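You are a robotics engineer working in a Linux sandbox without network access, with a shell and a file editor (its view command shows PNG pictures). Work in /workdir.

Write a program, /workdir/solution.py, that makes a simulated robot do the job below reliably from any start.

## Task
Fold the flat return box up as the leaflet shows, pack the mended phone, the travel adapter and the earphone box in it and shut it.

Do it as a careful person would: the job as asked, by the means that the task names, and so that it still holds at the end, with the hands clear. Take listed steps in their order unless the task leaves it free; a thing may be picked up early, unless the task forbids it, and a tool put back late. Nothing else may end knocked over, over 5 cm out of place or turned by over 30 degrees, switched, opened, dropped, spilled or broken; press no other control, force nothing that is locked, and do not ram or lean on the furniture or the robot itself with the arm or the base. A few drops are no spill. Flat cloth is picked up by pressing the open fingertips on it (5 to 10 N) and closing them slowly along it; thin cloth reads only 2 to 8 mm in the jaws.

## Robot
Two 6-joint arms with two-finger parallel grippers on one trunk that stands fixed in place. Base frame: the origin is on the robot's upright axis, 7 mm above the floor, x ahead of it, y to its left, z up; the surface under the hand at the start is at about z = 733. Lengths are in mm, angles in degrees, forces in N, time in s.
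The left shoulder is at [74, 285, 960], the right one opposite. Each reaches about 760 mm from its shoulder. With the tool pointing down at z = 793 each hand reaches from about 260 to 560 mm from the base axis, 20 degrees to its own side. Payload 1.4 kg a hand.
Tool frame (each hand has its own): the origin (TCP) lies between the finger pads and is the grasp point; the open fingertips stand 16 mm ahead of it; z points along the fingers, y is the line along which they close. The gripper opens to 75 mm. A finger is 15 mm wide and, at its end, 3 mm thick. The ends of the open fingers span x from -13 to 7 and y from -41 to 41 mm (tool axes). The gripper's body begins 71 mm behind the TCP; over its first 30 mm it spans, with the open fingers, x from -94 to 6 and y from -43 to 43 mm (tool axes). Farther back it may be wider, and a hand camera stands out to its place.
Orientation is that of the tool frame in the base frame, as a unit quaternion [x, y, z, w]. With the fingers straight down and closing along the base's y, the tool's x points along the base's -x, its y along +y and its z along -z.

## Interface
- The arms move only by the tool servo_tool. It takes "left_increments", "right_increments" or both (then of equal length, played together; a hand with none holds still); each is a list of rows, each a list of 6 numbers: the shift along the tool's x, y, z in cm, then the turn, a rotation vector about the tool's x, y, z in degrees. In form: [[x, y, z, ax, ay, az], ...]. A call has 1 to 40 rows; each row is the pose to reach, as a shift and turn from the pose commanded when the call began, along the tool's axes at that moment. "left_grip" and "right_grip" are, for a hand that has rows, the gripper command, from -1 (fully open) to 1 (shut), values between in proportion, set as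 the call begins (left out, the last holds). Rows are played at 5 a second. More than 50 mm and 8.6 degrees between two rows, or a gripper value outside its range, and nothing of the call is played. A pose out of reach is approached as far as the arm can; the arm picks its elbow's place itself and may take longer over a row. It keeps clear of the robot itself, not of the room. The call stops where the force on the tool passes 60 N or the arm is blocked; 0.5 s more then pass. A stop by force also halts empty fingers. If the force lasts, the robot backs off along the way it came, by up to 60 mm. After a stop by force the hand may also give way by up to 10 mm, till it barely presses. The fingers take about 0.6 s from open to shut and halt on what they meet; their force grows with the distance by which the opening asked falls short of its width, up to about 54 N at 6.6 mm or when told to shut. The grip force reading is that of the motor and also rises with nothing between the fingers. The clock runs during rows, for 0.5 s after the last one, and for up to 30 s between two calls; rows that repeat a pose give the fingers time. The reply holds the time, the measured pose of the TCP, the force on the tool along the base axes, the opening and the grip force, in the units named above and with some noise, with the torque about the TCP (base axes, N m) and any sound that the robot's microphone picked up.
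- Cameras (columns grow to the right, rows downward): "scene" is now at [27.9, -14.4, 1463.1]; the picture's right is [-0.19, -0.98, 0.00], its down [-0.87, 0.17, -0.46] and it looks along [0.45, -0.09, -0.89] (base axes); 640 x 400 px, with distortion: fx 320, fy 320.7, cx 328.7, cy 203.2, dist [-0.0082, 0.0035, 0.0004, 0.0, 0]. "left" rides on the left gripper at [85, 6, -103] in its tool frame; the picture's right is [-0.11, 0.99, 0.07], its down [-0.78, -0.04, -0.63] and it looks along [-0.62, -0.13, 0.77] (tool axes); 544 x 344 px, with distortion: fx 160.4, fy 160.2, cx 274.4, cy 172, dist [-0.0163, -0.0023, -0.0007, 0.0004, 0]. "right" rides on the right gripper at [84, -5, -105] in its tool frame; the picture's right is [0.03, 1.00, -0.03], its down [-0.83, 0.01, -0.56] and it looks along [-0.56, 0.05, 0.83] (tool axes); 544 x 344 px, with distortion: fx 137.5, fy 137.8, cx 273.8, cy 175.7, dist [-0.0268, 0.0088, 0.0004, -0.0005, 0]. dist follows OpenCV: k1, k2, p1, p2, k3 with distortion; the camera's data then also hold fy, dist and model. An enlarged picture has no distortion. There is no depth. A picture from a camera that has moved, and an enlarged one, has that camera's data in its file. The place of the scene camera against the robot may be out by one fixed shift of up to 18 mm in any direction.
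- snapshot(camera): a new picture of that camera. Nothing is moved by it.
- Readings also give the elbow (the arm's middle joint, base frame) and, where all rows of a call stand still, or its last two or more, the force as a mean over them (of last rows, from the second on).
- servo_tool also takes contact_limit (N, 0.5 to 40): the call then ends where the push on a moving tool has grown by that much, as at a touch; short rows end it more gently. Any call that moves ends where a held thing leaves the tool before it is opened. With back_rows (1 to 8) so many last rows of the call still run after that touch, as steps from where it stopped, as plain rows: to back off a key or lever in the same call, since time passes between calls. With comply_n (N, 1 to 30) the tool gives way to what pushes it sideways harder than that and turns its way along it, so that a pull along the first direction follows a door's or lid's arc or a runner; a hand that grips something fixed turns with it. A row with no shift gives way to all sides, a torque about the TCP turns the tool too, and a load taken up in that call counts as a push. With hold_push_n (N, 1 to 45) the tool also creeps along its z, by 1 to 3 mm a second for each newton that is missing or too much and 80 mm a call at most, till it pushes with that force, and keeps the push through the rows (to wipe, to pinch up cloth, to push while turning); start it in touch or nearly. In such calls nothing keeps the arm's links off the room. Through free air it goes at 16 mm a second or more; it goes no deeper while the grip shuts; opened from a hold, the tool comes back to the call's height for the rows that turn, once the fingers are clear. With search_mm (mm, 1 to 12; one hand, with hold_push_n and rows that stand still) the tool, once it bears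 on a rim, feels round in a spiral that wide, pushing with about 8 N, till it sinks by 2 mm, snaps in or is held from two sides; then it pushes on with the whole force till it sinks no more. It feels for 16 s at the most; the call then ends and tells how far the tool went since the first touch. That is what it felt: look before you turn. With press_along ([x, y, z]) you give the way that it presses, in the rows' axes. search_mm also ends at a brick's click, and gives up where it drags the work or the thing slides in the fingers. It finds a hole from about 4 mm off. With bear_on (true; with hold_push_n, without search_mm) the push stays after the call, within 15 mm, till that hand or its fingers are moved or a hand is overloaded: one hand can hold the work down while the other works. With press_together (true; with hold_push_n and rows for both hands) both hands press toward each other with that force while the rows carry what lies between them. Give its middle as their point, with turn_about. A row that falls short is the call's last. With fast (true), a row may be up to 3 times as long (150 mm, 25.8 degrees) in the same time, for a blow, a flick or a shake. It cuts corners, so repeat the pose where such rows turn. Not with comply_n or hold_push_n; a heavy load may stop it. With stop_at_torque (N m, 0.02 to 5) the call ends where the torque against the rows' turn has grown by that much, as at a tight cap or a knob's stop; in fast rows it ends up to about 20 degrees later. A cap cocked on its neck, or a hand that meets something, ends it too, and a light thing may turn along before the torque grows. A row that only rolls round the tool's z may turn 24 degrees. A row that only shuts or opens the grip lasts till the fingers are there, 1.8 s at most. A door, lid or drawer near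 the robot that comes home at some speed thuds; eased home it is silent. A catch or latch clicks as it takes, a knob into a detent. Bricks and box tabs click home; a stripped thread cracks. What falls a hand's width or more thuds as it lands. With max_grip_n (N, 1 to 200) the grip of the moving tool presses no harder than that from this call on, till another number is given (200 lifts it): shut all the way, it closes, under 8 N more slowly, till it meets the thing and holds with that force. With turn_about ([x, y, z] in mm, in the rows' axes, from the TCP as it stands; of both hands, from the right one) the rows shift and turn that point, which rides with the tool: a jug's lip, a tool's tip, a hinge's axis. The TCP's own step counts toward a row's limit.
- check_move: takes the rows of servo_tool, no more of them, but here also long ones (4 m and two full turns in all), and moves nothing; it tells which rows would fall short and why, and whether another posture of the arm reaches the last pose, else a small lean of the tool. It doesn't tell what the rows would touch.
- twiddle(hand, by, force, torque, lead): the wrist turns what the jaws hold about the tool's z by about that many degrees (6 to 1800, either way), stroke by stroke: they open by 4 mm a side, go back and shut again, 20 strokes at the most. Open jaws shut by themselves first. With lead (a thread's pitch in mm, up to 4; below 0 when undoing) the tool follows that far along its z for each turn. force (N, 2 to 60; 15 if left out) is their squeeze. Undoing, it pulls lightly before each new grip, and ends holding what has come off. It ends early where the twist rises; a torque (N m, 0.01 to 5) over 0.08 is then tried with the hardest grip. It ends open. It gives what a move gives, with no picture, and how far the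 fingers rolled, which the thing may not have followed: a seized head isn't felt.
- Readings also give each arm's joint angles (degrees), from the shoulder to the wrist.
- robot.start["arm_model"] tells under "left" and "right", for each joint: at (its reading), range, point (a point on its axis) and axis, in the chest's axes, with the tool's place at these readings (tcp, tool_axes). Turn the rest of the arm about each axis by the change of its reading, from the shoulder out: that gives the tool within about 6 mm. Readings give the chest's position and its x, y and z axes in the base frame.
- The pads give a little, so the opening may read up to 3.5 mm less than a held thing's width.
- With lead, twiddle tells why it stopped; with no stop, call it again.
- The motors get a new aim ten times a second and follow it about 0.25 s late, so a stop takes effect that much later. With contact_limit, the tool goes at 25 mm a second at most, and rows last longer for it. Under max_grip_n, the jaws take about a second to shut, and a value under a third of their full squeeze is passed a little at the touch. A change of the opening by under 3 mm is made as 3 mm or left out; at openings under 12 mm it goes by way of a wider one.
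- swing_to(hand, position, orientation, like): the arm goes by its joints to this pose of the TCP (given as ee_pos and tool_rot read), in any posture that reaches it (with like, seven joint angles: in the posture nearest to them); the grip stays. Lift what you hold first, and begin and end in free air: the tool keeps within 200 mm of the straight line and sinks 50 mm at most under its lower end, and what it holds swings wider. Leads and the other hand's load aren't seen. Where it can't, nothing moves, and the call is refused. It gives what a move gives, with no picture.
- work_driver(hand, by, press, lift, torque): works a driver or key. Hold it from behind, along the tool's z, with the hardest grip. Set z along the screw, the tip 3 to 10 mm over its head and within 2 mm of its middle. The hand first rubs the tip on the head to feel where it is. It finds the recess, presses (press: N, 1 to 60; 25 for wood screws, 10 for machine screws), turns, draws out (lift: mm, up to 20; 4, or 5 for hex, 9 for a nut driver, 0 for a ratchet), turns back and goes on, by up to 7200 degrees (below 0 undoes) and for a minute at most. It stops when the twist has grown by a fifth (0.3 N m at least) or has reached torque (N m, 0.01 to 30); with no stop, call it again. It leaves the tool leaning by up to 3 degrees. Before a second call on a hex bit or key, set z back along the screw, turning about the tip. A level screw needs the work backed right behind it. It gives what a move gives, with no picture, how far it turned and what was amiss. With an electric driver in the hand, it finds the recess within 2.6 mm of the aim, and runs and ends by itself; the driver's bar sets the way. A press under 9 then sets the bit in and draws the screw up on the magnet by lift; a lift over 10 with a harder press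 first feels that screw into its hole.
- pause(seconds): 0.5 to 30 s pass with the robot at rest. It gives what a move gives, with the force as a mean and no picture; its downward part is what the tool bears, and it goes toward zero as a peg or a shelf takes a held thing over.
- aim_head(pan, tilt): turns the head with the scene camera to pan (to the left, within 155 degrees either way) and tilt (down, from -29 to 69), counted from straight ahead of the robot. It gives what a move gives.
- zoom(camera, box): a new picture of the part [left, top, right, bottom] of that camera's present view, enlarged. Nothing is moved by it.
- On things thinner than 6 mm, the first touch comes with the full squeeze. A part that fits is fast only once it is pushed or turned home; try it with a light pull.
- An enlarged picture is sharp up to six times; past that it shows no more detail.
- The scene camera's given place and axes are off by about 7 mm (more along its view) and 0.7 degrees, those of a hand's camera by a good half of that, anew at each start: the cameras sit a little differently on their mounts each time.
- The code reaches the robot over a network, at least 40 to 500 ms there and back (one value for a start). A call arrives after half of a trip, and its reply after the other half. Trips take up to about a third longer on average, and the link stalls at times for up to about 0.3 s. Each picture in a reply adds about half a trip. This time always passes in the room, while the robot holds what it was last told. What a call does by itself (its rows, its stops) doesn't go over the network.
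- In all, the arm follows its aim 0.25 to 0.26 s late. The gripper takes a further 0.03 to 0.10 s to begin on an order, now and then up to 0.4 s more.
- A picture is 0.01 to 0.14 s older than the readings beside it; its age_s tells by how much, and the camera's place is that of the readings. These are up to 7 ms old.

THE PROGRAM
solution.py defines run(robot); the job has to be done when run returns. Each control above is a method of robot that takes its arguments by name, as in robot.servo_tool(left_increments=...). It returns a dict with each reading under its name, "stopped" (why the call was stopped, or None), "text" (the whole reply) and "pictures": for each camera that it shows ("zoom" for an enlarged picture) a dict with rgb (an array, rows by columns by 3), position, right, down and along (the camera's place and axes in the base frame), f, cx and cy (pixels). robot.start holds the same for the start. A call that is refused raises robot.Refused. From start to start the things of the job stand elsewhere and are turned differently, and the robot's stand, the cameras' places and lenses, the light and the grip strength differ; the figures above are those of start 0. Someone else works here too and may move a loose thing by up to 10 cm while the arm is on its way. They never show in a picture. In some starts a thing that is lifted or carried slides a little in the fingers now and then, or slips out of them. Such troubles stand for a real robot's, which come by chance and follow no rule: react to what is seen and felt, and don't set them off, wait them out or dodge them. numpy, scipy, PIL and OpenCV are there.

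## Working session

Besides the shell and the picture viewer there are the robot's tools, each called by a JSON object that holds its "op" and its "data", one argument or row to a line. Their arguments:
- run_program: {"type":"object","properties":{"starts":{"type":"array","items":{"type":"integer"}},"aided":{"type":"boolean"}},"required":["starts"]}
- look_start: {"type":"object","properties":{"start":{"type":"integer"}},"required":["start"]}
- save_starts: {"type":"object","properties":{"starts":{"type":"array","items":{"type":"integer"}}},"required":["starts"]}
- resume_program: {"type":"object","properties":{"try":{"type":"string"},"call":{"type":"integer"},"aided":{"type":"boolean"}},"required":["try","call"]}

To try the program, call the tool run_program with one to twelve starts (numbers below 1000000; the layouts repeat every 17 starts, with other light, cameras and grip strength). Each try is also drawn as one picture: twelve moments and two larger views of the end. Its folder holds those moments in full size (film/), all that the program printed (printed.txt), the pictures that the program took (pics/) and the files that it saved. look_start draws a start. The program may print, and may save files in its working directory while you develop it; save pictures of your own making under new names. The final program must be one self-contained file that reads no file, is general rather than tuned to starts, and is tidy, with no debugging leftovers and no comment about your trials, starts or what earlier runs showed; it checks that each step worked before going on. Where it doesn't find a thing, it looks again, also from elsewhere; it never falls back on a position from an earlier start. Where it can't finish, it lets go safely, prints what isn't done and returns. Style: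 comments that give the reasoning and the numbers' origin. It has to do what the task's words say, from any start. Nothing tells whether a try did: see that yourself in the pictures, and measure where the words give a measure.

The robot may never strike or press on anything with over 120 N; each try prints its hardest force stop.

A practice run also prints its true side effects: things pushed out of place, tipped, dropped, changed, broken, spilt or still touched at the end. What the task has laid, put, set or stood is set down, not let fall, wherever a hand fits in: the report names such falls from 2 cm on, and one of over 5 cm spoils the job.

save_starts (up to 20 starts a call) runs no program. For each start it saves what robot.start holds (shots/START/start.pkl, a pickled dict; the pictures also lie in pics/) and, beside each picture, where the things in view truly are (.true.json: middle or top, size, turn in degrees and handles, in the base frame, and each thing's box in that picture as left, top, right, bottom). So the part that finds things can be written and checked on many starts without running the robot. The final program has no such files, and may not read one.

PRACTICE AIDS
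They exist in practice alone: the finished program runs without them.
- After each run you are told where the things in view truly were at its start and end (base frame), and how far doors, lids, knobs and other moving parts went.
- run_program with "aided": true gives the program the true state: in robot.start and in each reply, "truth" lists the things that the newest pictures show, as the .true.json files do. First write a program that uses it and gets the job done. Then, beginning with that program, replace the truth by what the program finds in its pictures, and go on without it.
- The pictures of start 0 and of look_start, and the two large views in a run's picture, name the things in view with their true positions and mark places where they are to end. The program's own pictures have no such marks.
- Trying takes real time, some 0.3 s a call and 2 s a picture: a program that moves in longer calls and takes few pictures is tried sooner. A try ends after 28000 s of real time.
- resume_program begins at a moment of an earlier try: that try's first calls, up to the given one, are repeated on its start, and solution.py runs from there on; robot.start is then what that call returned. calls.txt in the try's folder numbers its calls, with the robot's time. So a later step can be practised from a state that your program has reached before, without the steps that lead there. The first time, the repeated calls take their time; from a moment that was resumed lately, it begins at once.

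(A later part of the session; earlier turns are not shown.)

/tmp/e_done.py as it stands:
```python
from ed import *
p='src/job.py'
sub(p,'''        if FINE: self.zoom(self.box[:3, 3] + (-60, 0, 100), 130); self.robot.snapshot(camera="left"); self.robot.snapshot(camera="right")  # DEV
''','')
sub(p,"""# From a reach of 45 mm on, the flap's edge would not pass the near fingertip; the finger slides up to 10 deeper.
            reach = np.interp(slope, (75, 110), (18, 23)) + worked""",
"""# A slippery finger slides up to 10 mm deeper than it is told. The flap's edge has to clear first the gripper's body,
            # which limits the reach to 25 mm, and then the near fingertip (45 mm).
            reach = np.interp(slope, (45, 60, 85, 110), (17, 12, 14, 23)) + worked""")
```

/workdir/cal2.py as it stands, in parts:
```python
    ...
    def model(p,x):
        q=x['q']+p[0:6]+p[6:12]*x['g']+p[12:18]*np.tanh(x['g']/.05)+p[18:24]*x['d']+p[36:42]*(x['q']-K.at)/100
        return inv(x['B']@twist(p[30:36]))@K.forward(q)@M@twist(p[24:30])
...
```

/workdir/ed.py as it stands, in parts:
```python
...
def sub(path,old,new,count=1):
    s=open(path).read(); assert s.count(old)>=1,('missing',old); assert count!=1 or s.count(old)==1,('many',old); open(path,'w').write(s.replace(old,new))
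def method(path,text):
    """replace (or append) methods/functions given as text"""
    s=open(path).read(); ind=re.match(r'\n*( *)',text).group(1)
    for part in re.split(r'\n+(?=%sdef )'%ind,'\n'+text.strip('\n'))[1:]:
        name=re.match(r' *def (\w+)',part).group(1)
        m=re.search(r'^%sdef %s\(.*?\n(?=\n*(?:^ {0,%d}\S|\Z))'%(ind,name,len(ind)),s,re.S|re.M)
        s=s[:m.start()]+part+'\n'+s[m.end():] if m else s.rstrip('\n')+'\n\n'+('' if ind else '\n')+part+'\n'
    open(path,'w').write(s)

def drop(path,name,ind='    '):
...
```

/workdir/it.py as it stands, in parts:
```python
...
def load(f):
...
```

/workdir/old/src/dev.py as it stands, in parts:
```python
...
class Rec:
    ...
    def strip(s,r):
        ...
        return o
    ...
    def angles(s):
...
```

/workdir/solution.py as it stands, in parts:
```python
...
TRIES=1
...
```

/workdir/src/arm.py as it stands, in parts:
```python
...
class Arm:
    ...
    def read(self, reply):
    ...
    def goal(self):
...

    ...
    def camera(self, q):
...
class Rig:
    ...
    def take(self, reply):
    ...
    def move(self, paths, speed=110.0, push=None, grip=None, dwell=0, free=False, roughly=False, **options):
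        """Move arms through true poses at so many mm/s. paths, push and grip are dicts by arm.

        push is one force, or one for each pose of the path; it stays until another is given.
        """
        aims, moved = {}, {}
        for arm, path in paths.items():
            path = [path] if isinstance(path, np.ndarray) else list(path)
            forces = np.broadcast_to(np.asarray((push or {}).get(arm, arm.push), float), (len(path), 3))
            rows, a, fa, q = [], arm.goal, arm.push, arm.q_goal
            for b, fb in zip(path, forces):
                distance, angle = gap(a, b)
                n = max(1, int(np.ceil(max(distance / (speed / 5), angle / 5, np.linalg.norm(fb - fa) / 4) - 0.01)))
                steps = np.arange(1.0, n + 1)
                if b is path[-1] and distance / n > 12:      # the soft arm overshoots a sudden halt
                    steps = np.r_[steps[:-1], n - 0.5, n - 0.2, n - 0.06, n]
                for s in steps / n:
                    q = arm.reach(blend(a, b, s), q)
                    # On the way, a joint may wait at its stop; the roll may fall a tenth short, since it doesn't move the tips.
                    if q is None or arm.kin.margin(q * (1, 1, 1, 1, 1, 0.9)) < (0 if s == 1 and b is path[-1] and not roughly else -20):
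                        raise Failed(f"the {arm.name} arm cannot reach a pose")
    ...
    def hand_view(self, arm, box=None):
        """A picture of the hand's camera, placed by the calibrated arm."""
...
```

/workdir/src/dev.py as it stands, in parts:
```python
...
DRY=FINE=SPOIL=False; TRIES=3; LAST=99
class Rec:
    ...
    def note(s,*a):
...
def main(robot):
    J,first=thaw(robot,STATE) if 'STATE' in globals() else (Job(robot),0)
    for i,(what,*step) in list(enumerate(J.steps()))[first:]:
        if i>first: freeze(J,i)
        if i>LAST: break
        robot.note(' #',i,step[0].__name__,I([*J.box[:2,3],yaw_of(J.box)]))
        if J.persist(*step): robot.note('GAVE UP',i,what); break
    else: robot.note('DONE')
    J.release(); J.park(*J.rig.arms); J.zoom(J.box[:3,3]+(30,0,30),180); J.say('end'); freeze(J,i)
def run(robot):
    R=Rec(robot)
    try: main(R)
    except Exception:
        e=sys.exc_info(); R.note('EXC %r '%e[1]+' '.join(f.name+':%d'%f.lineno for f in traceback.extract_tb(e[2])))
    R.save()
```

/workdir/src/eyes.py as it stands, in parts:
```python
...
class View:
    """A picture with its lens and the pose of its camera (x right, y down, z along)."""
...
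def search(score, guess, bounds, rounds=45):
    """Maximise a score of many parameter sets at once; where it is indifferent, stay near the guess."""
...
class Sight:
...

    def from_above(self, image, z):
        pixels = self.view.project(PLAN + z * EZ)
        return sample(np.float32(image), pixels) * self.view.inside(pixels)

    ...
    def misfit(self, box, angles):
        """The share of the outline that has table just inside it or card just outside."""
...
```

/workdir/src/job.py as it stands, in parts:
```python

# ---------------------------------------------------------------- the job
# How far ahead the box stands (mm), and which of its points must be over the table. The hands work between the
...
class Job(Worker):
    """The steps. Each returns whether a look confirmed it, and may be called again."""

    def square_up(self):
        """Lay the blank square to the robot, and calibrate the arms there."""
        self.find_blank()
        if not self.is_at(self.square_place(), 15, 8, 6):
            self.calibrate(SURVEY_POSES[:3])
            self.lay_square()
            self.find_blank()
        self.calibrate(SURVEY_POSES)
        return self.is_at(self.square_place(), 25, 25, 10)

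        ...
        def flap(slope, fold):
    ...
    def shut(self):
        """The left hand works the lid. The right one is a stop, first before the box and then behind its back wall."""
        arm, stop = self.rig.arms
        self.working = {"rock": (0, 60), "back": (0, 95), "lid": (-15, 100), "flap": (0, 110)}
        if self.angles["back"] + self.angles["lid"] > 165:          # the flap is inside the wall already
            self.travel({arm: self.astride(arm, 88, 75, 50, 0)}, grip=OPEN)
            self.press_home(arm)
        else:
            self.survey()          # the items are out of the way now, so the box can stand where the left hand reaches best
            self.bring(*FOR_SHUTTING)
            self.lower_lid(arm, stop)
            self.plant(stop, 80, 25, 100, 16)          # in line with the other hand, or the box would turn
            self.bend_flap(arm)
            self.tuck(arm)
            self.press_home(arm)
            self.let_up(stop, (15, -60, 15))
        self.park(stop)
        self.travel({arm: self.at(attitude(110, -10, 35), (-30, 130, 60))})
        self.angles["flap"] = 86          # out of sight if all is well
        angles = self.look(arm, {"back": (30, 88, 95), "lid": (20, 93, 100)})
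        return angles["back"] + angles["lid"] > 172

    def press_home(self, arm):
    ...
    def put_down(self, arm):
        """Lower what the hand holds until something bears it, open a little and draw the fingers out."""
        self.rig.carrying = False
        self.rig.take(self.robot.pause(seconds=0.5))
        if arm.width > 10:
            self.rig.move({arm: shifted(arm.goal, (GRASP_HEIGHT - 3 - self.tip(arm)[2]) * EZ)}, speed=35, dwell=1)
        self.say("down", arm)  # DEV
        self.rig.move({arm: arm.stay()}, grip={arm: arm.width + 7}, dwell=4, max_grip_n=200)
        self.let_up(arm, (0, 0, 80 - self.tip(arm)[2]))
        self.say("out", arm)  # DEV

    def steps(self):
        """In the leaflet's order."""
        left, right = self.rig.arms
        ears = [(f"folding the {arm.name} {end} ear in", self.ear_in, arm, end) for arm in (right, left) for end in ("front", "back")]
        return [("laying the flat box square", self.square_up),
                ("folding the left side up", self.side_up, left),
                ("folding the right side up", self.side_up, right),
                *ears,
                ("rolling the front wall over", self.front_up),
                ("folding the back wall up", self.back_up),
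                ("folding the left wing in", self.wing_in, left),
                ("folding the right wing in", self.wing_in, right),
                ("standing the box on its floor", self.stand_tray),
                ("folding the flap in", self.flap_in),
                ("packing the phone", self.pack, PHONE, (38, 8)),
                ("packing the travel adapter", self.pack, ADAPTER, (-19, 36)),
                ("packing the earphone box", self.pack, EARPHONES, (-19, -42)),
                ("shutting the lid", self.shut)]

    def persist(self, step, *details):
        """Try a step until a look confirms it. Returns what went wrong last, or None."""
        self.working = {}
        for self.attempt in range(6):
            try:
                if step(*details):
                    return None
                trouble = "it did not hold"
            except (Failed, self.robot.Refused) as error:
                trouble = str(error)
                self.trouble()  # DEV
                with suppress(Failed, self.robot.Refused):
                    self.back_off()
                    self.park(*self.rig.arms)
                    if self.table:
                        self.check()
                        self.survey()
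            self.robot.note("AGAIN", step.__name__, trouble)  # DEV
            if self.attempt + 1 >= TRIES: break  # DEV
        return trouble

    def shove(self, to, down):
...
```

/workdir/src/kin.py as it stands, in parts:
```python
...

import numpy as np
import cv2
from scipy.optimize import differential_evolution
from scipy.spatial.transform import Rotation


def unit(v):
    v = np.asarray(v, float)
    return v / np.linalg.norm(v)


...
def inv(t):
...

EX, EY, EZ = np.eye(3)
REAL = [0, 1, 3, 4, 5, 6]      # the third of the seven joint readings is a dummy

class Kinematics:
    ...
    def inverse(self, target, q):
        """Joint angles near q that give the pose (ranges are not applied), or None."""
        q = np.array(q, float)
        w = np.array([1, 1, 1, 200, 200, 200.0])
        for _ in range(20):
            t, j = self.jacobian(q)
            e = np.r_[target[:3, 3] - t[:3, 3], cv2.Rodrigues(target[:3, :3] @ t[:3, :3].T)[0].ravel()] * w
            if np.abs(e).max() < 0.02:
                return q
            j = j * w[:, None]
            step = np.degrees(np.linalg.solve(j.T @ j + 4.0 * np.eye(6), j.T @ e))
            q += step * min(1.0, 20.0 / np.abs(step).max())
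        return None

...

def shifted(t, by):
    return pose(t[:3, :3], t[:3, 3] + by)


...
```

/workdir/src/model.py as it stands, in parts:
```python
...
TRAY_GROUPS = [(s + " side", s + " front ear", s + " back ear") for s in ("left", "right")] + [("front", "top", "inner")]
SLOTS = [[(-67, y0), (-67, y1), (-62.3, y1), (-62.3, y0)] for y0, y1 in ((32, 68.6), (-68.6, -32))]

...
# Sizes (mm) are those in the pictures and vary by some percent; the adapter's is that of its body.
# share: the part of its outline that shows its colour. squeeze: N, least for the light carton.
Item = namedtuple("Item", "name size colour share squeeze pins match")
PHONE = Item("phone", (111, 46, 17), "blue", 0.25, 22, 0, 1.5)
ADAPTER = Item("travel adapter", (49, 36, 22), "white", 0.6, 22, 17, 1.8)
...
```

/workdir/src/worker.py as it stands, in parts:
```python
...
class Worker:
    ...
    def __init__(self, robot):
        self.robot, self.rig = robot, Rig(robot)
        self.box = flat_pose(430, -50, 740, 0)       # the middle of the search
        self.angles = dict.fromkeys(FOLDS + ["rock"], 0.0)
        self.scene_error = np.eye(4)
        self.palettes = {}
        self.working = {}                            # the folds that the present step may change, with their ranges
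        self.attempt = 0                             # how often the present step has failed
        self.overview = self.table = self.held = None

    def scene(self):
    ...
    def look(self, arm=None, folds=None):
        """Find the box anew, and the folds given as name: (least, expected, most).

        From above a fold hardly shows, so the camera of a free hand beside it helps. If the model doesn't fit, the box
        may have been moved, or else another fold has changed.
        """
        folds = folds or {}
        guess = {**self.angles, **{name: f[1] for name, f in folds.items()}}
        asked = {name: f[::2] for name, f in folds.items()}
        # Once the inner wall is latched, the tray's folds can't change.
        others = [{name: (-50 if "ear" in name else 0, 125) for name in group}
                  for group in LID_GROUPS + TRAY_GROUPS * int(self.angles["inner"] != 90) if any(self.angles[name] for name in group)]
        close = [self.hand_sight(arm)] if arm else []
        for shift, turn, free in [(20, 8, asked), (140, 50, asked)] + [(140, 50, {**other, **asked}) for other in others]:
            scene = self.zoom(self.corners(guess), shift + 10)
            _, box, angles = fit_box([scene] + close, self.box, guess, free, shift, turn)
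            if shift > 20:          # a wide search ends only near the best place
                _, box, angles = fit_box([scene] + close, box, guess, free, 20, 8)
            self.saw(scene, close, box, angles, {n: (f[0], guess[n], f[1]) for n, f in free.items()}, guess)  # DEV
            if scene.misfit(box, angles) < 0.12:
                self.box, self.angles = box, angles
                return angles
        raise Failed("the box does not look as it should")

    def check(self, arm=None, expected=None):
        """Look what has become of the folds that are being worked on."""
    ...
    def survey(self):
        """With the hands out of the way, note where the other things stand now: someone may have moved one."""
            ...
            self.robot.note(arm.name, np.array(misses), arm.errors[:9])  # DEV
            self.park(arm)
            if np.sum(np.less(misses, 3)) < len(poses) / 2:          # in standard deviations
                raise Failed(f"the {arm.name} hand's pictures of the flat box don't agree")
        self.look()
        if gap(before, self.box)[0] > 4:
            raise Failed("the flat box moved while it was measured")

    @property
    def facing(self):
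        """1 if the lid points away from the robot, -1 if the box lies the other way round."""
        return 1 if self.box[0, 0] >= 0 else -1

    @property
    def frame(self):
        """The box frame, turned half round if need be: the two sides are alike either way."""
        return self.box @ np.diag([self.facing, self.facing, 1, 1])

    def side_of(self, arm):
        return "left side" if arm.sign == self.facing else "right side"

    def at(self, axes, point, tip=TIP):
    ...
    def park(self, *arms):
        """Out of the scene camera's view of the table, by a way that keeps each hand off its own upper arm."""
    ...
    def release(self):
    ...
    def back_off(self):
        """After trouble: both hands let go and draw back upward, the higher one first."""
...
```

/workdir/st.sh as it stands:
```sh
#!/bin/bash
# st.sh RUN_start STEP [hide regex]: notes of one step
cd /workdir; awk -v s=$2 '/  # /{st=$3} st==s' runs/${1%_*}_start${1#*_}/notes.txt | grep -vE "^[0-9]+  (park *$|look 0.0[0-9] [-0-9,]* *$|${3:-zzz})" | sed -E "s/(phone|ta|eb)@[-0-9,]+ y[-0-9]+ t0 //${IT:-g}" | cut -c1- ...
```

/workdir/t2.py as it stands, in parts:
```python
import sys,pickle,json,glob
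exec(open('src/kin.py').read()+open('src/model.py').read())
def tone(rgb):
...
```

{"op": "resume_program", "data": {
  "try": "runs/130_start96",
  "call": 446,
  "aided": true
}}

```text
start 96: the program ran to its end; ended at 1230 s after 69 calls; force stops 0; side effects: none; picture: runs/140_start96/film.png
truly, at the start (base frame, mm): flat return box middle [421.0, -94.0, 750.0], turned -89.0 degrees; mended phone middle [589.0, 217.0, 757.0], turned -1.0 degrees; flat return box inside top [423.0, -94.0, 752.0], turned -89.0 degrees; travel adapter middle [514.0, -287.0, 759.0], turned -6.0 degrees; earphone box middle [317.0, -340.0, 759.0], turned 3.0 degrees; flat return box left front ear middle [322.0, 20.0, 750.0], turned to -0.0 degrees (shut 90.0, open 0.0); flat return box inner wall middle [270.0, -97.0, 750.0], turned to -0.0 degrees (shut 90.0, open 0.0); flat return box wall top middle [297.0, -96.0, 750.0], turned to -0.0 degrees (shut 90.0, open 0.0); flat return box left side middle [419.0, 22.0, 750.0], turned to 0.0 degrees (shut 90.0, open 0.0); flat return box front wall middle [325.0, -96.0, 750.0], turned to -0.0 degrees (shut 90.0, open 0.0); flat return box right front ear middle [326.0, -212.0, 750.0], turned to -0.0 degrees (shut 90.0, open 0.0); flat return box right side middle [424.0, -210.0, 750.0], turned to 0.0 degrees (shut 90.0, open 0.0); flat return box left back ear middle [515.0, 24.0, 750.0], turned to 0.0 degrees (shut 90.0, open 0.0); flat return box back wall middle [518.0, -92.0, 750.0], turned to -0.0 degrees (shut 90.0, open 0.0); flat return box right back ear middle [519.0, -208.0, 750.0], turned to 0.0 degrees (shut 90.0, open 0.0); flat return box left lid wing middle [609.0, 15.0, 750.0],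 turned to 0.0 degrees (shut 90.0, open 0.0)
truly, at the end (base frame, mm): flat return box middle [402.0, 6.0, 750.0], turned -90.0 degrees; blue charging lead middle [397.0, 369.0, 751.0]; green charging lead middle [346.0, 507.0, 751.0]; narrow green plug middle [456.0, 434.0, 752.0], turned -118.0 degrees; narrow blue plug middle [490.0, 355.0, 752.0], turned -71.0 degrees; wide blue plug middle [511.0, 406.0, 753.0], turned -80.0 degrees; flat return box left side middle [401.0, 98.0, 775.0], turned to 90.0 degrees (shut 90.0, open 0.0); flat return box right side middle [402.0, -85.0, 775.0], turned to 89.9 degrees (shut 90.0, open 0.0); flat return box left lid wing middle [406.0, 92.0, 779.0], turned to 94.0 degrees (shut 90.0, open 0.0); flat return box right lid wing middle [407.0, -80.0, 779.0], turned to 91.8 degrees (shut 90.0, open 0.0); flat return box wall top middle [333.0, 6.0, 799.0], turned to 91.1 degrees (shut 90.0, open 0.0); flat return box front wall middle [330.0, 6.0, 775.0], turned to 89.4 degrees (shut 90.0, open 0.0); flat return box right back ear middle [471.0, -57.0, 775.0], turned to 89.4 degrees (shut 90.0, open 0.0); flat return box inner wall middle [337.0, 6.0, 775.0], turned to 88.1 degrees (shut 90.0, open 0.0); charger switch middle [599.0, 571.0, 811.0], slid to 0.0 (shut 0.0, open 14.0); flat return box lid flap middle [342.0, 6.0, 777.0], turned to 86.2 degrees (shut 90.0, open 0.0)
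truly, parts that move: flat return box left front ear turns from 90 (shut) to 0 (open) degrees: -0 at the start, -0 to 89.6 on the way, 89.6 at the end; flat return box inner wall turns from 90 (shut) to 0 (open) degrees: -0 at the start, -0 to 88.1 on the way, 88.1 at the end; flat return box wall top turns from 90 (shut) to 0 (open) degrees: -0 at the start, -0 to 91.1 on the way, 91.1 at the end; flat return box left side turns from 90 (shut) to 0 (open) degrees: 0 at the start, 0 to 90 on the way, 90 at the end; flat return box front wall turns from 90 (shut) to 0 (open) degrees: -0 at the start, -0 to 89.4 on the way, 89.4 at the end; flat return box right front ear turns from 90 (shut) to 0 (open) degrees: -0 at the start, -0 to 89.6 on the way, 89.6 at the end; flat return box right side turns from 90 (shut) to 0 (open) degrees: 0 at the start, 0 to 89.9 on the way, 89.9 at the end; flat return box left back ear turns from 90 (shut) to 0 (open) degrees: 0 at the start, 0 to 90 on the way, 89.4 at the end
```

```bash
cd /workdir && ./st.sh 140_96 16 | cut -c1-120 | grep -v " look\| in "
```

```text
446  # 16 shut 417,-4,-1
454  stop r -85,-5,-3 F -2,0,14 
455  astride l 196,16,103 F 1,-1,1 w75 
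456  swing l -54,17,123 F -1,1,2 w75 back=90 lid=58 flap=55 rbe=90 BOX -3,1,1 
466  stop r 81,25,1 F 3,0,15 lid=60 lbe=90 BOX -4,0,0 
469  bend -42,16,105 near 18,23 p 0,0,-2 l -47,19,100 F 2,0,1 w56 lid=63 
474  bend -43,17,100 near 15,27 p 0,0,0 l -45,19,96 F 0,0,0 w56 back=88 lid=66 flap=63 
479  bend -36,18,96 near 11,25 p 1,1,0 l -36,15,99 F -2,1,0 w56 back=85 flap=68 
484  bend -33,17,92 near 6,23 p 2,1,-1 l -34,19,91 F -3,1,1 w56 lid=71 flap=74 
487 LOOK! 0.02 1,0,-1 back 86/85 lid 69/69 flap 120/93
487  bend -24,17,90 near -2,25 p 2,1,-1 l -26,19,89 F -5,0,2 w56 flap=93 
492 LOOK! 0.02 1,0,0 back 86/85 lid 70/70 flap 122/99
492  bend -21,17,88 near -5,25 p 3,0,-2 l -23,18,87 F -4,0,2 w56 flap=99 
502 LOOK! 0.02 1,1,-1 back 87/86 lid 80/80 flap 118/101
503  home l -36,18,58 F 0,-1,2 w56 back=87 lid=87 flap=91 
504  home l -37,19,57 F -1,1,3 w67 BOX -5,0,1 
505  home p 0,-1,-7 l -40,19,54 F 0,0,4 w75 lid=93 flap=86 BOX -7,0,1 
506  pressed l -40,19,53 F 0,0,4 w75 BOX -7,0,1 
507  free l -41,49,111 F 0,0,-1 w75 BOX -7,0,1 
509  park BOX -7,0,1 
512 DONE
515  end 
```

```bash
cd /workdir && ls shots shots/0 shots/0/pics | head -40; python3 - <<'EOF'
import json,glob,collections
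c=collections.Counter()
for f in glob.glob('shots/*/pics/*scene.true.json'):
    d=json.load(open(f))
    L=d if isinstance(d,list) else d.get('things',d)
    for t in L: c[t['name']]+=1
print({k:v for k,v in c.items() if 'flat return' not in k})
EOF
```

```text
shots:
0
1
10
11
12
13
14
15
16
2
3
4
5
6
7
8
9

shots/0:
pics
start.pkl

shots/0/pics:
000_left.json
000_left.png
000_left.true.json
000_right.json
000_right.png
000_right.true.json
000_scene.json
000_scene.png
000_scene.true.json
{'mended phone': 17, 'travel adapter': 17, 'earphone box': 17, 'blue charging lead': 5, 'narrow blue plug': 7, 'wide blue plug': 1}
```

```bash
cd /workdir && python3 - <<'EOF'
import glob,cv2,numpy as np,json
rows=[]
for d in ['135_start98','135_start99','135_start100','135_start101','135_start102','135_start95','130_start87','130_start92','130_start94']:
    f=sorted(glob.glob('runs/%s/pics/*_scene.png'%d),key=lambda f:int(f.split('/')[-1].split('_')[0]))
    im=cv2.imread(f[1] if len(f)>1 else f[0])
    rows.append(cv2.resize(im[20:150,200:480],None,fx=2.2,fy=2.2,interpolation=cv2.INTER_CUBIC))
cv2.imwrite('pics/a.png',np.vstack([np.hstack(rows[i:i+3]) for i in (0,3,6)]))
EOF
```

```text
(no output)
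```

View /workdir/pics/a.png

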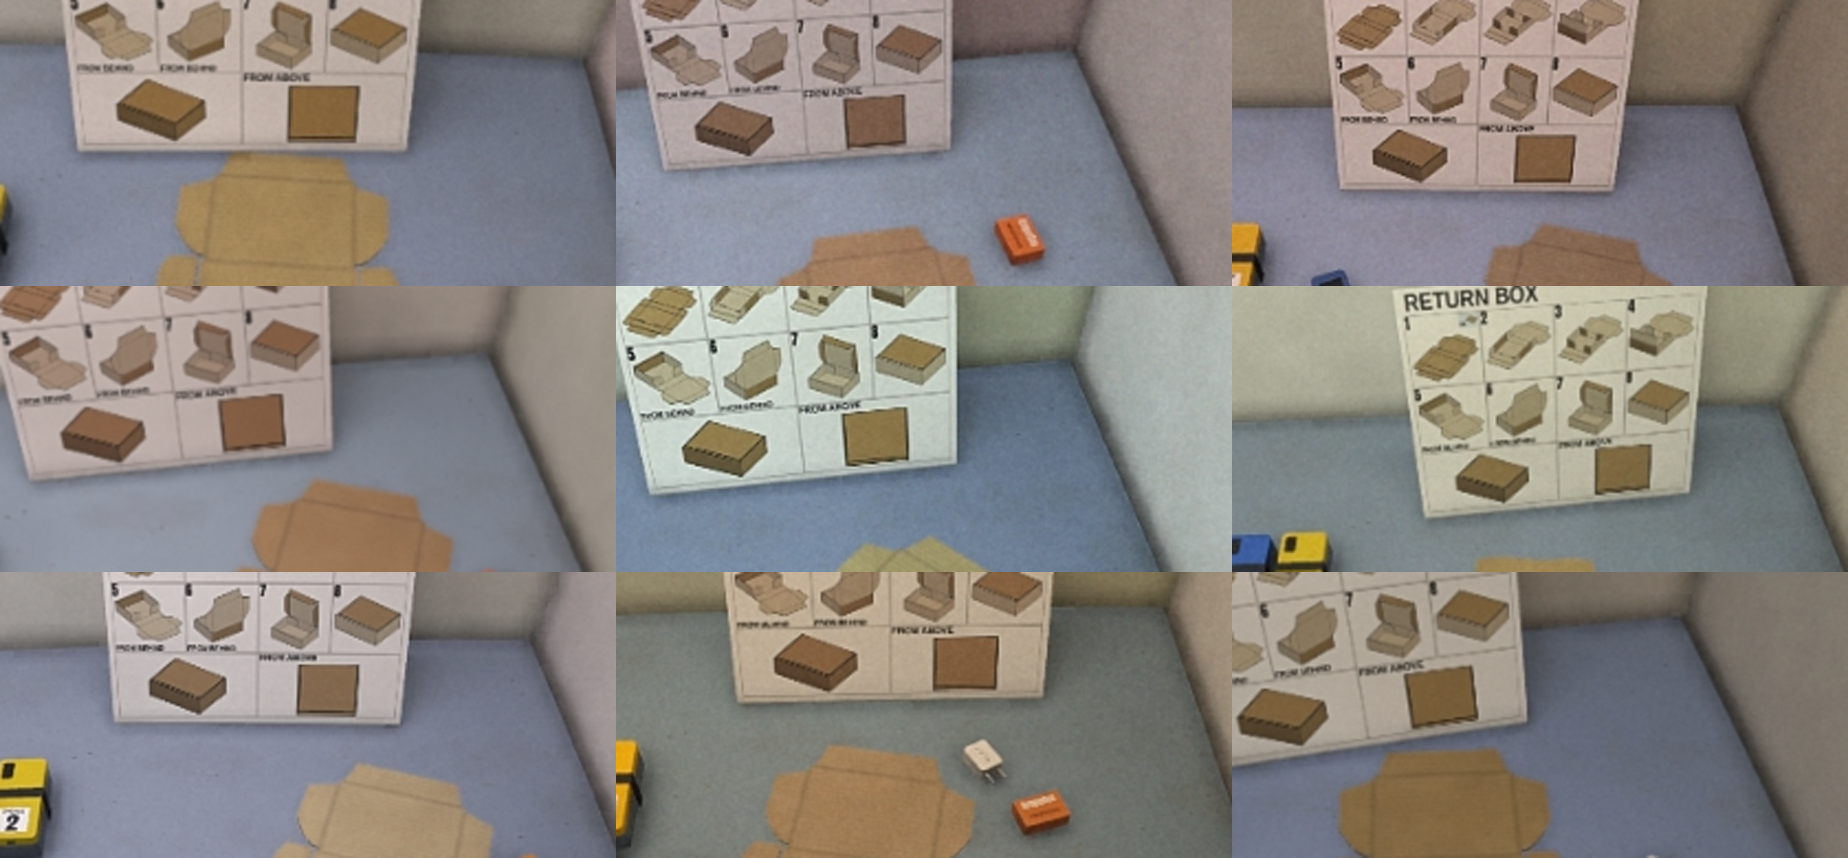

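```bash
cd /workdir && cp -r src old/src_before_tidy && cat ed.py && cat > /tmp/reorder.py <<'EOF'
import re
s=open('/workdir/src/job.py').read()
i=s.index('    def square_up')
head,body=s[:i],s[i:]
parts=re.split(r'(?m)^(?=    def )',body)[1:]
M={re.match(r'    def (\w+)',p).group(1):p.rstrip('\n')+'\n' for p in parts}
order=[(None,'steps persist'),
('leaflet 1: the flat blank','square_up square_place lay_square shove'),
('leaflet 2: the sides','side_up pry_side fold_up'),
('leaflet 3: the ears','ear_in fold_ear right_side'),
('leaflet 4 and 5: the double front wall','front_up look_at_front rock_on_front on_front roll_front click_home'),
('leaflet 6: the back wall','back_up fold_back'),
("leaflet 7: the lid's wings and flap",'wing_in raise_wing stand_tray right_tray flap_in look_at_lid fold_flap'),
('the three items','pack find choose_grasp pick carry put_down packed'),
('leaflet 8: the lid','shut plant astride lower_lid swing_lid bend_flap tuck press_home')]
out=[]
for title,names in order:
    if title: out.append('    # ------------------------------------------------------------ '+title+'\n')
    for n in names.split(): out.append(M.pop(n)+'\n')
assert not M,M.keys()
open('/workdir/src/job.py','w').write((head+''.join(out)).rstrip('\n')+'\n')
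EOF
python3 /tmp/reorder.py; grep -n "rays\|on_plane\|hand_view\|\.sightings\|TRAY_GROUPS\|def twist\|\.force\b" src/*.py | cut -c1-120; python3 -m pyflakes --version; python3 -m pycodestyle --version
```

```text
import re
def sub(path,old,new,count=1):
    s=open(path).read(); assert s.count(old)>=1,('missing',old); assert count!=1 or s.count(old)==1,('many',old); open(path,'w').write(s.replace(old,new))
def method(path,text):
    """replace (or append) methods/functions given as text"""
    s=open(path).read(); ind=re.match(r'\n*( *)',text).group(1)
    for part in re.split(r'\n+(?=%sdef )'%ind,'\n'+text.strip('\n'))[1:]:
        name=re.match(r' *def (\w+)',part).group(1)
        m=re.search(r'^%sdef %s\(.*?\n(?=\n*(?:^ {0,%d}\S|\Z))'%(ind,name,len(ind)),s,re.S|re.M)
        s=s[:m.start()]+part+'\n'+s[m.end():] if m else s.rstrip('\n')+'\n\n'+('' if ind else '\n')+part+'\n'
    open(path,'w').write(s)

def drop(path,name,ind='    '):
    s=open(path).read()
    m=re.search(r'^%sdef %s\(.*?\n(?=\n*(?:^ {0,%d}\S|\Z))\n?'%(ind,name,len(ind)),s,re.S|re.M); assert m,name
    open(path,'w').write(s[:m.start()]+s[m.end():])
src/arm.py:31:        self.sightings = []
src/arm.py:48:        self.force = np.array(reply[self.name + "_force"], float)
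src/arm.py:135:        loads = [self.gravity(s[0]) for s in self.sightings]
src/arm.py:138:        white = [np.linalg.inv(np.linalg.cholesky(s[2] + play)) for s in self.sightings]
src/arm.py:143:            d = [inv(s[1]) @ self.true_pose(s[0], e, g) @ mount for s, g in zip(self.sightings, loads)]
src/arm.py:283:    def hand_view(self, arm, box=None):
src/dev.py:40:    J.robot.note(' '+tag,*([a.name[0],I(J.tip(a)),'F',I(J.box[:3,:3].T@a.force)]+['w%.0f'%a.width]*int(a.w
src/eyes.py:29:    def rays(self, pixels):
src/eyes.py:34:    def on_plane(self, pixels, z):
src/eyes.py:35:        d = self.rays(pixels)
src/eyes.py:47:def twist(v):
src/model.py:42:TRAY_GROUPS = [(s + " side", s + " front ear", s + " back ear") for s in ("left", "right")] + [("front",
src/worker.py:52:        return Sight(self.rig.hand_view(arm), *self.palettes[arm.name], from_hand=True)
src/worker.py:72:                  for group in LID_GROUPS + TRAY_GROUPS * int(self.angles["inner"] != 90) if any(self.a
src/worker.py:122:            arm.sightings, misses = [], []
src/worker.py:128:                view = self.rig.hand_view(arm)
src/worker.py:130:                found = locate_camera(view, aim_at_blank(view, camera) if len(arm.sightings) < 3 else 
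src/worker.py:133:                    arm.sightings.append((view.q, self.box @ found[0], found[1]))
python3.13: No module named pyflakes
python3.13: No module named pycodestyle
```

```bash
cd /workdir && cat > /tmp/e.py <<'EOF'
from ed import *
import re
def doc(path,name,text):
    """put a docstring under a def that has none"""
    s=open(path).read()
    m=re.search(r'(?m)^( *)def %s\(.*:\n'%name,s); assert m,name
    assert not s[m.end():].lstrip().startswith('"""'),name
    ind=m.group(1)+'    '
    lines=text.strip('\n').split('\n')
    t=ind+'"""'+lines[0]+('"""\n' if len(lines)==1 else '\n'+''.join((ind+l if l else '')+'\n' for l in lines[1:])+ind+'"""\n')
    open(path,'w').write(s[:m.end()]+t+s[m.end():])

p='src/kin.py'
sub(p,'import re\n','''"""Fold the flat return box as its leaflet shows, pack the phone, the travel adapter and the earphone box, and shut it.

Three things shape the program.
- The arms are soft and their readings are off by millimetres and degrees. So each is calibrated by its own camera on the
  flat blank, and forces are made by commanding a known distance beyond the goal.
- Folded card springs back: a crease keeps about 0.55 of its bend beyond 10 degrees, more if it is held there. So each
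  panel is pushed well past the angle at which it is to stay, while the other hand pins the light sheet down.
- The box is a known die-cut with fifteen creases. That model is fitted to the pictures after each step, which tells both
  where the box is and whether the fold has held. A step that has not is done again.

Lengths are in mm, angles in degrees, forces in N; a pose is a 4 x 4 matrix. Points of the box come from the die-cut.
Headings and leans of a hand are those that keep its body and camera off the raised panels and off the other hand.
"""
import re
''')
sub(p,'import numpy as np\nimport cv2\n','import cv2\nimport numpy as np\n')
s=open(p).read()
i=s.index('def shifted'); tail=s[i:]; s=s[:i].rstrip('\n')+'\n'
s=s.replace('EX, EY, EZ = np.eye(3)\nREAL',tail.rstrip('\n')+'\n\n\nREAL')
s=s.replace('import Rotation\n\n\ndef unit','import Rotation\n\n# ---------------------------------------------------------------- geometry\nEX, EY, EZ = np.eye(3)\n\n\ndef unit')
open(p,'w').write(s)
doc(p,'blend','The pose that lies the share s of the way from a to b.')
sub(p,"w = np.array([1, 1, 1, 200, 200, 200.0])","w = np.array([1, 1, 1, 200, 200, 200.0])          # a radian counts as the length of the hand")

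p='src/model.py'
sub(p,"""# share: the part of its outline that shows its colour. squeeze: N, least for the light carton.
""","""# share: the part of its outline that shows its colour. squeeze: N, least for the light carton.
# pins: how far they stand out. match: the least score (of 2) that counts as found; other things are whitish too.
""")
sub(p,"SLOTS = [","# The holes in the floor that take the inner wall's tabs.\nSLOTS = [")

p='src/eyes.py'
drop(p,'rays'); drop(p,'on_plane')
doc(p,'ramp','0 at low, 1 at high and level beyond: a soft threshold.')
doc(p,'from_above','The image on the cells of the plan, taken to lie at height z.')

p='src/arm.py'
sub(p,'''        self.force = np.array(reply[self.name + "_force"], float)\n''','''        self.force = np.array(reply[self.name + "_force"], float)  # DEV\n''')
method(p,'''    def hand_view(self, arm):
        """A picture of the hand's camera, placed by the calibrated arm."""
        view = View(self.robot.snapshot(camera=arm.name)["pictures"][arm.name])
        q = arm.kin.inverse(view.given @ inv(arm.mount), arm.q)
        view.q = arm.q if q is None else q
        view.pose = arm.camera(view.q)
        return view

    def anchor(self, arm):
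        """In free air: rows are relative, so restate the commanded pose by the one call that takes it whole."""
        with suppress(self.robot.Refused):
            self.take(self.robot.swing_to(hand=arm.name, position=arm.commanded[:3, 3].tolist(), like=np.insert(arm.q, 2, 0).tolist(),
                                          orientation=Rotation.from_matrix(arm.commanded[:3, :3]).as_quat().tolist()))
            arm.adrift = False
''')
doc(p,'true_pose',"Where the tool is at motor angles q, allowing for the joints' zeros, their sag and the place of the foot.")
sub(p,"    carrying = False\n","    carrying = False          # whether a hand holds one of the items\n")
doc(p,'take','Note the readings and the sounds of a reply.')
sub(p,"""                n = max(1, int(np.ceil(max(distance""","""                # Five rows a second, each of 5 degrees and 4 N at the most.
                n = max(1, int(np.ceil(max(distance""")
sub(p,"""        push is one force, or one for each pose of the path; it stays until another is given.
""","""        push is one force, or one for each pose of the path; it stays until another is given. grip is the opening.
        dwell repeats the last row, free says that nothing is touched, and roughly lets the move end at a joint's stop.
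""")

p='src/worker.py'
doc(p,'scene','A whole picture of the scene camera; enlarged ones are cut from its view.')
sub(p,"        self.overview = self.table = self.held = None\n","""        self.held = None                             # the arm that pins the card, and where
        self.overview = self.table = None
""")
sub(p,"            if scene.misfit(box, angles) < 0.12:\n","            if scene.misfit(box, angles) < 0.12:          # blur and shadows account for a few percent\n")

p='src/job.py'
sub(p,'''        """In the leaflet's order."""''','''        """In the leaflet's order. The items' places in the tray leave room for the fingers, the wings and the flap."""''')
method(p,'''    def persist(self, step, *details):
        """Try a step until a look confirms it. Returns what went wrong last, or None."""
        self.working = {}
        for self.attempt in range(6):
            try:
                if step(*details):
                    return None
                trouble = "it did not hold"
            except self.troubles as error:
                trouble = str(error)
                self.trouble()  # DEV
                with suppress(*self.troubles):
                    self.back_off()
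                    self.park(*self.rig.arms)
                    if self.table:
                        self.check()
                        self.survey()
            self.robot.note("AGAIN", step.__name__, trouble)  # DEV
            if self.attempt + 1 >= TRIES: break  # DEV
        return trouble
''')
sub(p,"    def persist(self,",'''    @property
    def troubles(self):
        """What ends an attempt; the last two come of a picture that leaves a fit without data."""
        return Failed, self.robot.Refused, ValueError, cv2.error

    def persist(self,''')
sub(p,"    # ------------------------------------------------------------ leaflet 1",'''    def withdraw(self):
        """End with both hands clear of everything."""
        for _ in range(3):
            with suppress(*self.troubles):
                self.release()
                self.park(*self.rig.arms)
                return
            with suppress(*self.troubles):
                self.back_off()

    # ------------------------------------------------------------ leaflet 1''')
doc(p,'square_place','A blank that lies the wrong way round stays so until it has a raised side to be carried by.')
doc(p,'side_up','Fold up the side that lies next to this arm. Its ears meet the floor on the way and bend outward.')
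doc(p,'ear_in','An ear that stays past 70 degrees is pushed the rest of the way by the wall that comes up against it.')
doc(p,'fold_ear','''Push an ear round its upright crease and hold it there. Returns whether the fingertip got through.

A back ear is bent less than a front one: it has to spring back against the back wall, clear of the items.''')
doc(p,'front_up','Raise the front wall and roll it over the ears until its tabs click into the floor.')
doc(p,'back_up','The tray is left tipped on its back crease, so that the lid still lies flat for the work on the wings.')
doc(p,'wing_in','A wing is started with the jaws and then pressed over like a side.')
doc(p,'stand_tray','Standing on its floor, the tray outweighs the open lid.')
doc(p,'flap_in','The flap has to keep over 42 degrees: from less, the finger that tucks it in would push the lid down instead.')
doc(p,'pack','Lay an item crosswise in the tray with its middle at slot. One that lies badly in there is taken up again.')
sub(p,"        return angles[\"back\"] + angles[\"lid\"] > 172\n","        return angles[\"back\"] + angles[\"lid\"] > 172          # 180 is level; without the flap's hold it springs far open\n")
sub(p,'''self.working = {"rock": (0, 60), "back": (0, 95), "lid": (-15, 100), "flap": (0, 110)}''','''self.working = {"rock": (0, 60), "back": (0, 95), "lid": (-15, 100), "flap": (0, 110)}''')
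open('src/run.py','w').write('''

def run(robot):
    job = Job(robot)
    steps = job.steps()
    for done, (what, *step) in enumerate(steps):
        trouble = job.persist(*step)
        if trouble:
            print(f"Gave up {what}: {trouble}.")
            print("Not done: " + ", ".join(rest[0] for rest in steps[done:]) + ".")
            break
    else:
        print("The box is folded, packed and shut.")
    job.withdraw()
''')
sub('src/dev.py',"J.release(); J.park(*J.rig.arms); J.zoom","J.withdraw(); J.zoom")
EOF
cat > final.sh <<'EOF'
#!/bin/bash
cd /workdir; if [ -f /tmp/e.py ]; then PYTHONPATH=. python3 /tmp/e.py && mv /tmp/e.py /tmp/e_done.py || exit 1; fi
(cd src; cat kin.py model.py eyes.py table.py arm.py worker.py job.py run.py) | grep -v '# DEV$' > solution.py && python3 -m py_compile solution.py && cp solution.py final_latest.py && wc solution.py && ! grep -n "DEV\|DRY\|FINE\|SPOIL\|\.say(\|\.note(\|spotted\|\.saw(" solution.py
EOF
chmod +x final.sh; ./final.sh; awk 'length>140' solution.py | wc -l; awk '{if(length>m)m=length}END{print m}' solution.py
```

```text
  1904  13994 107724 solution.py
8
156
```

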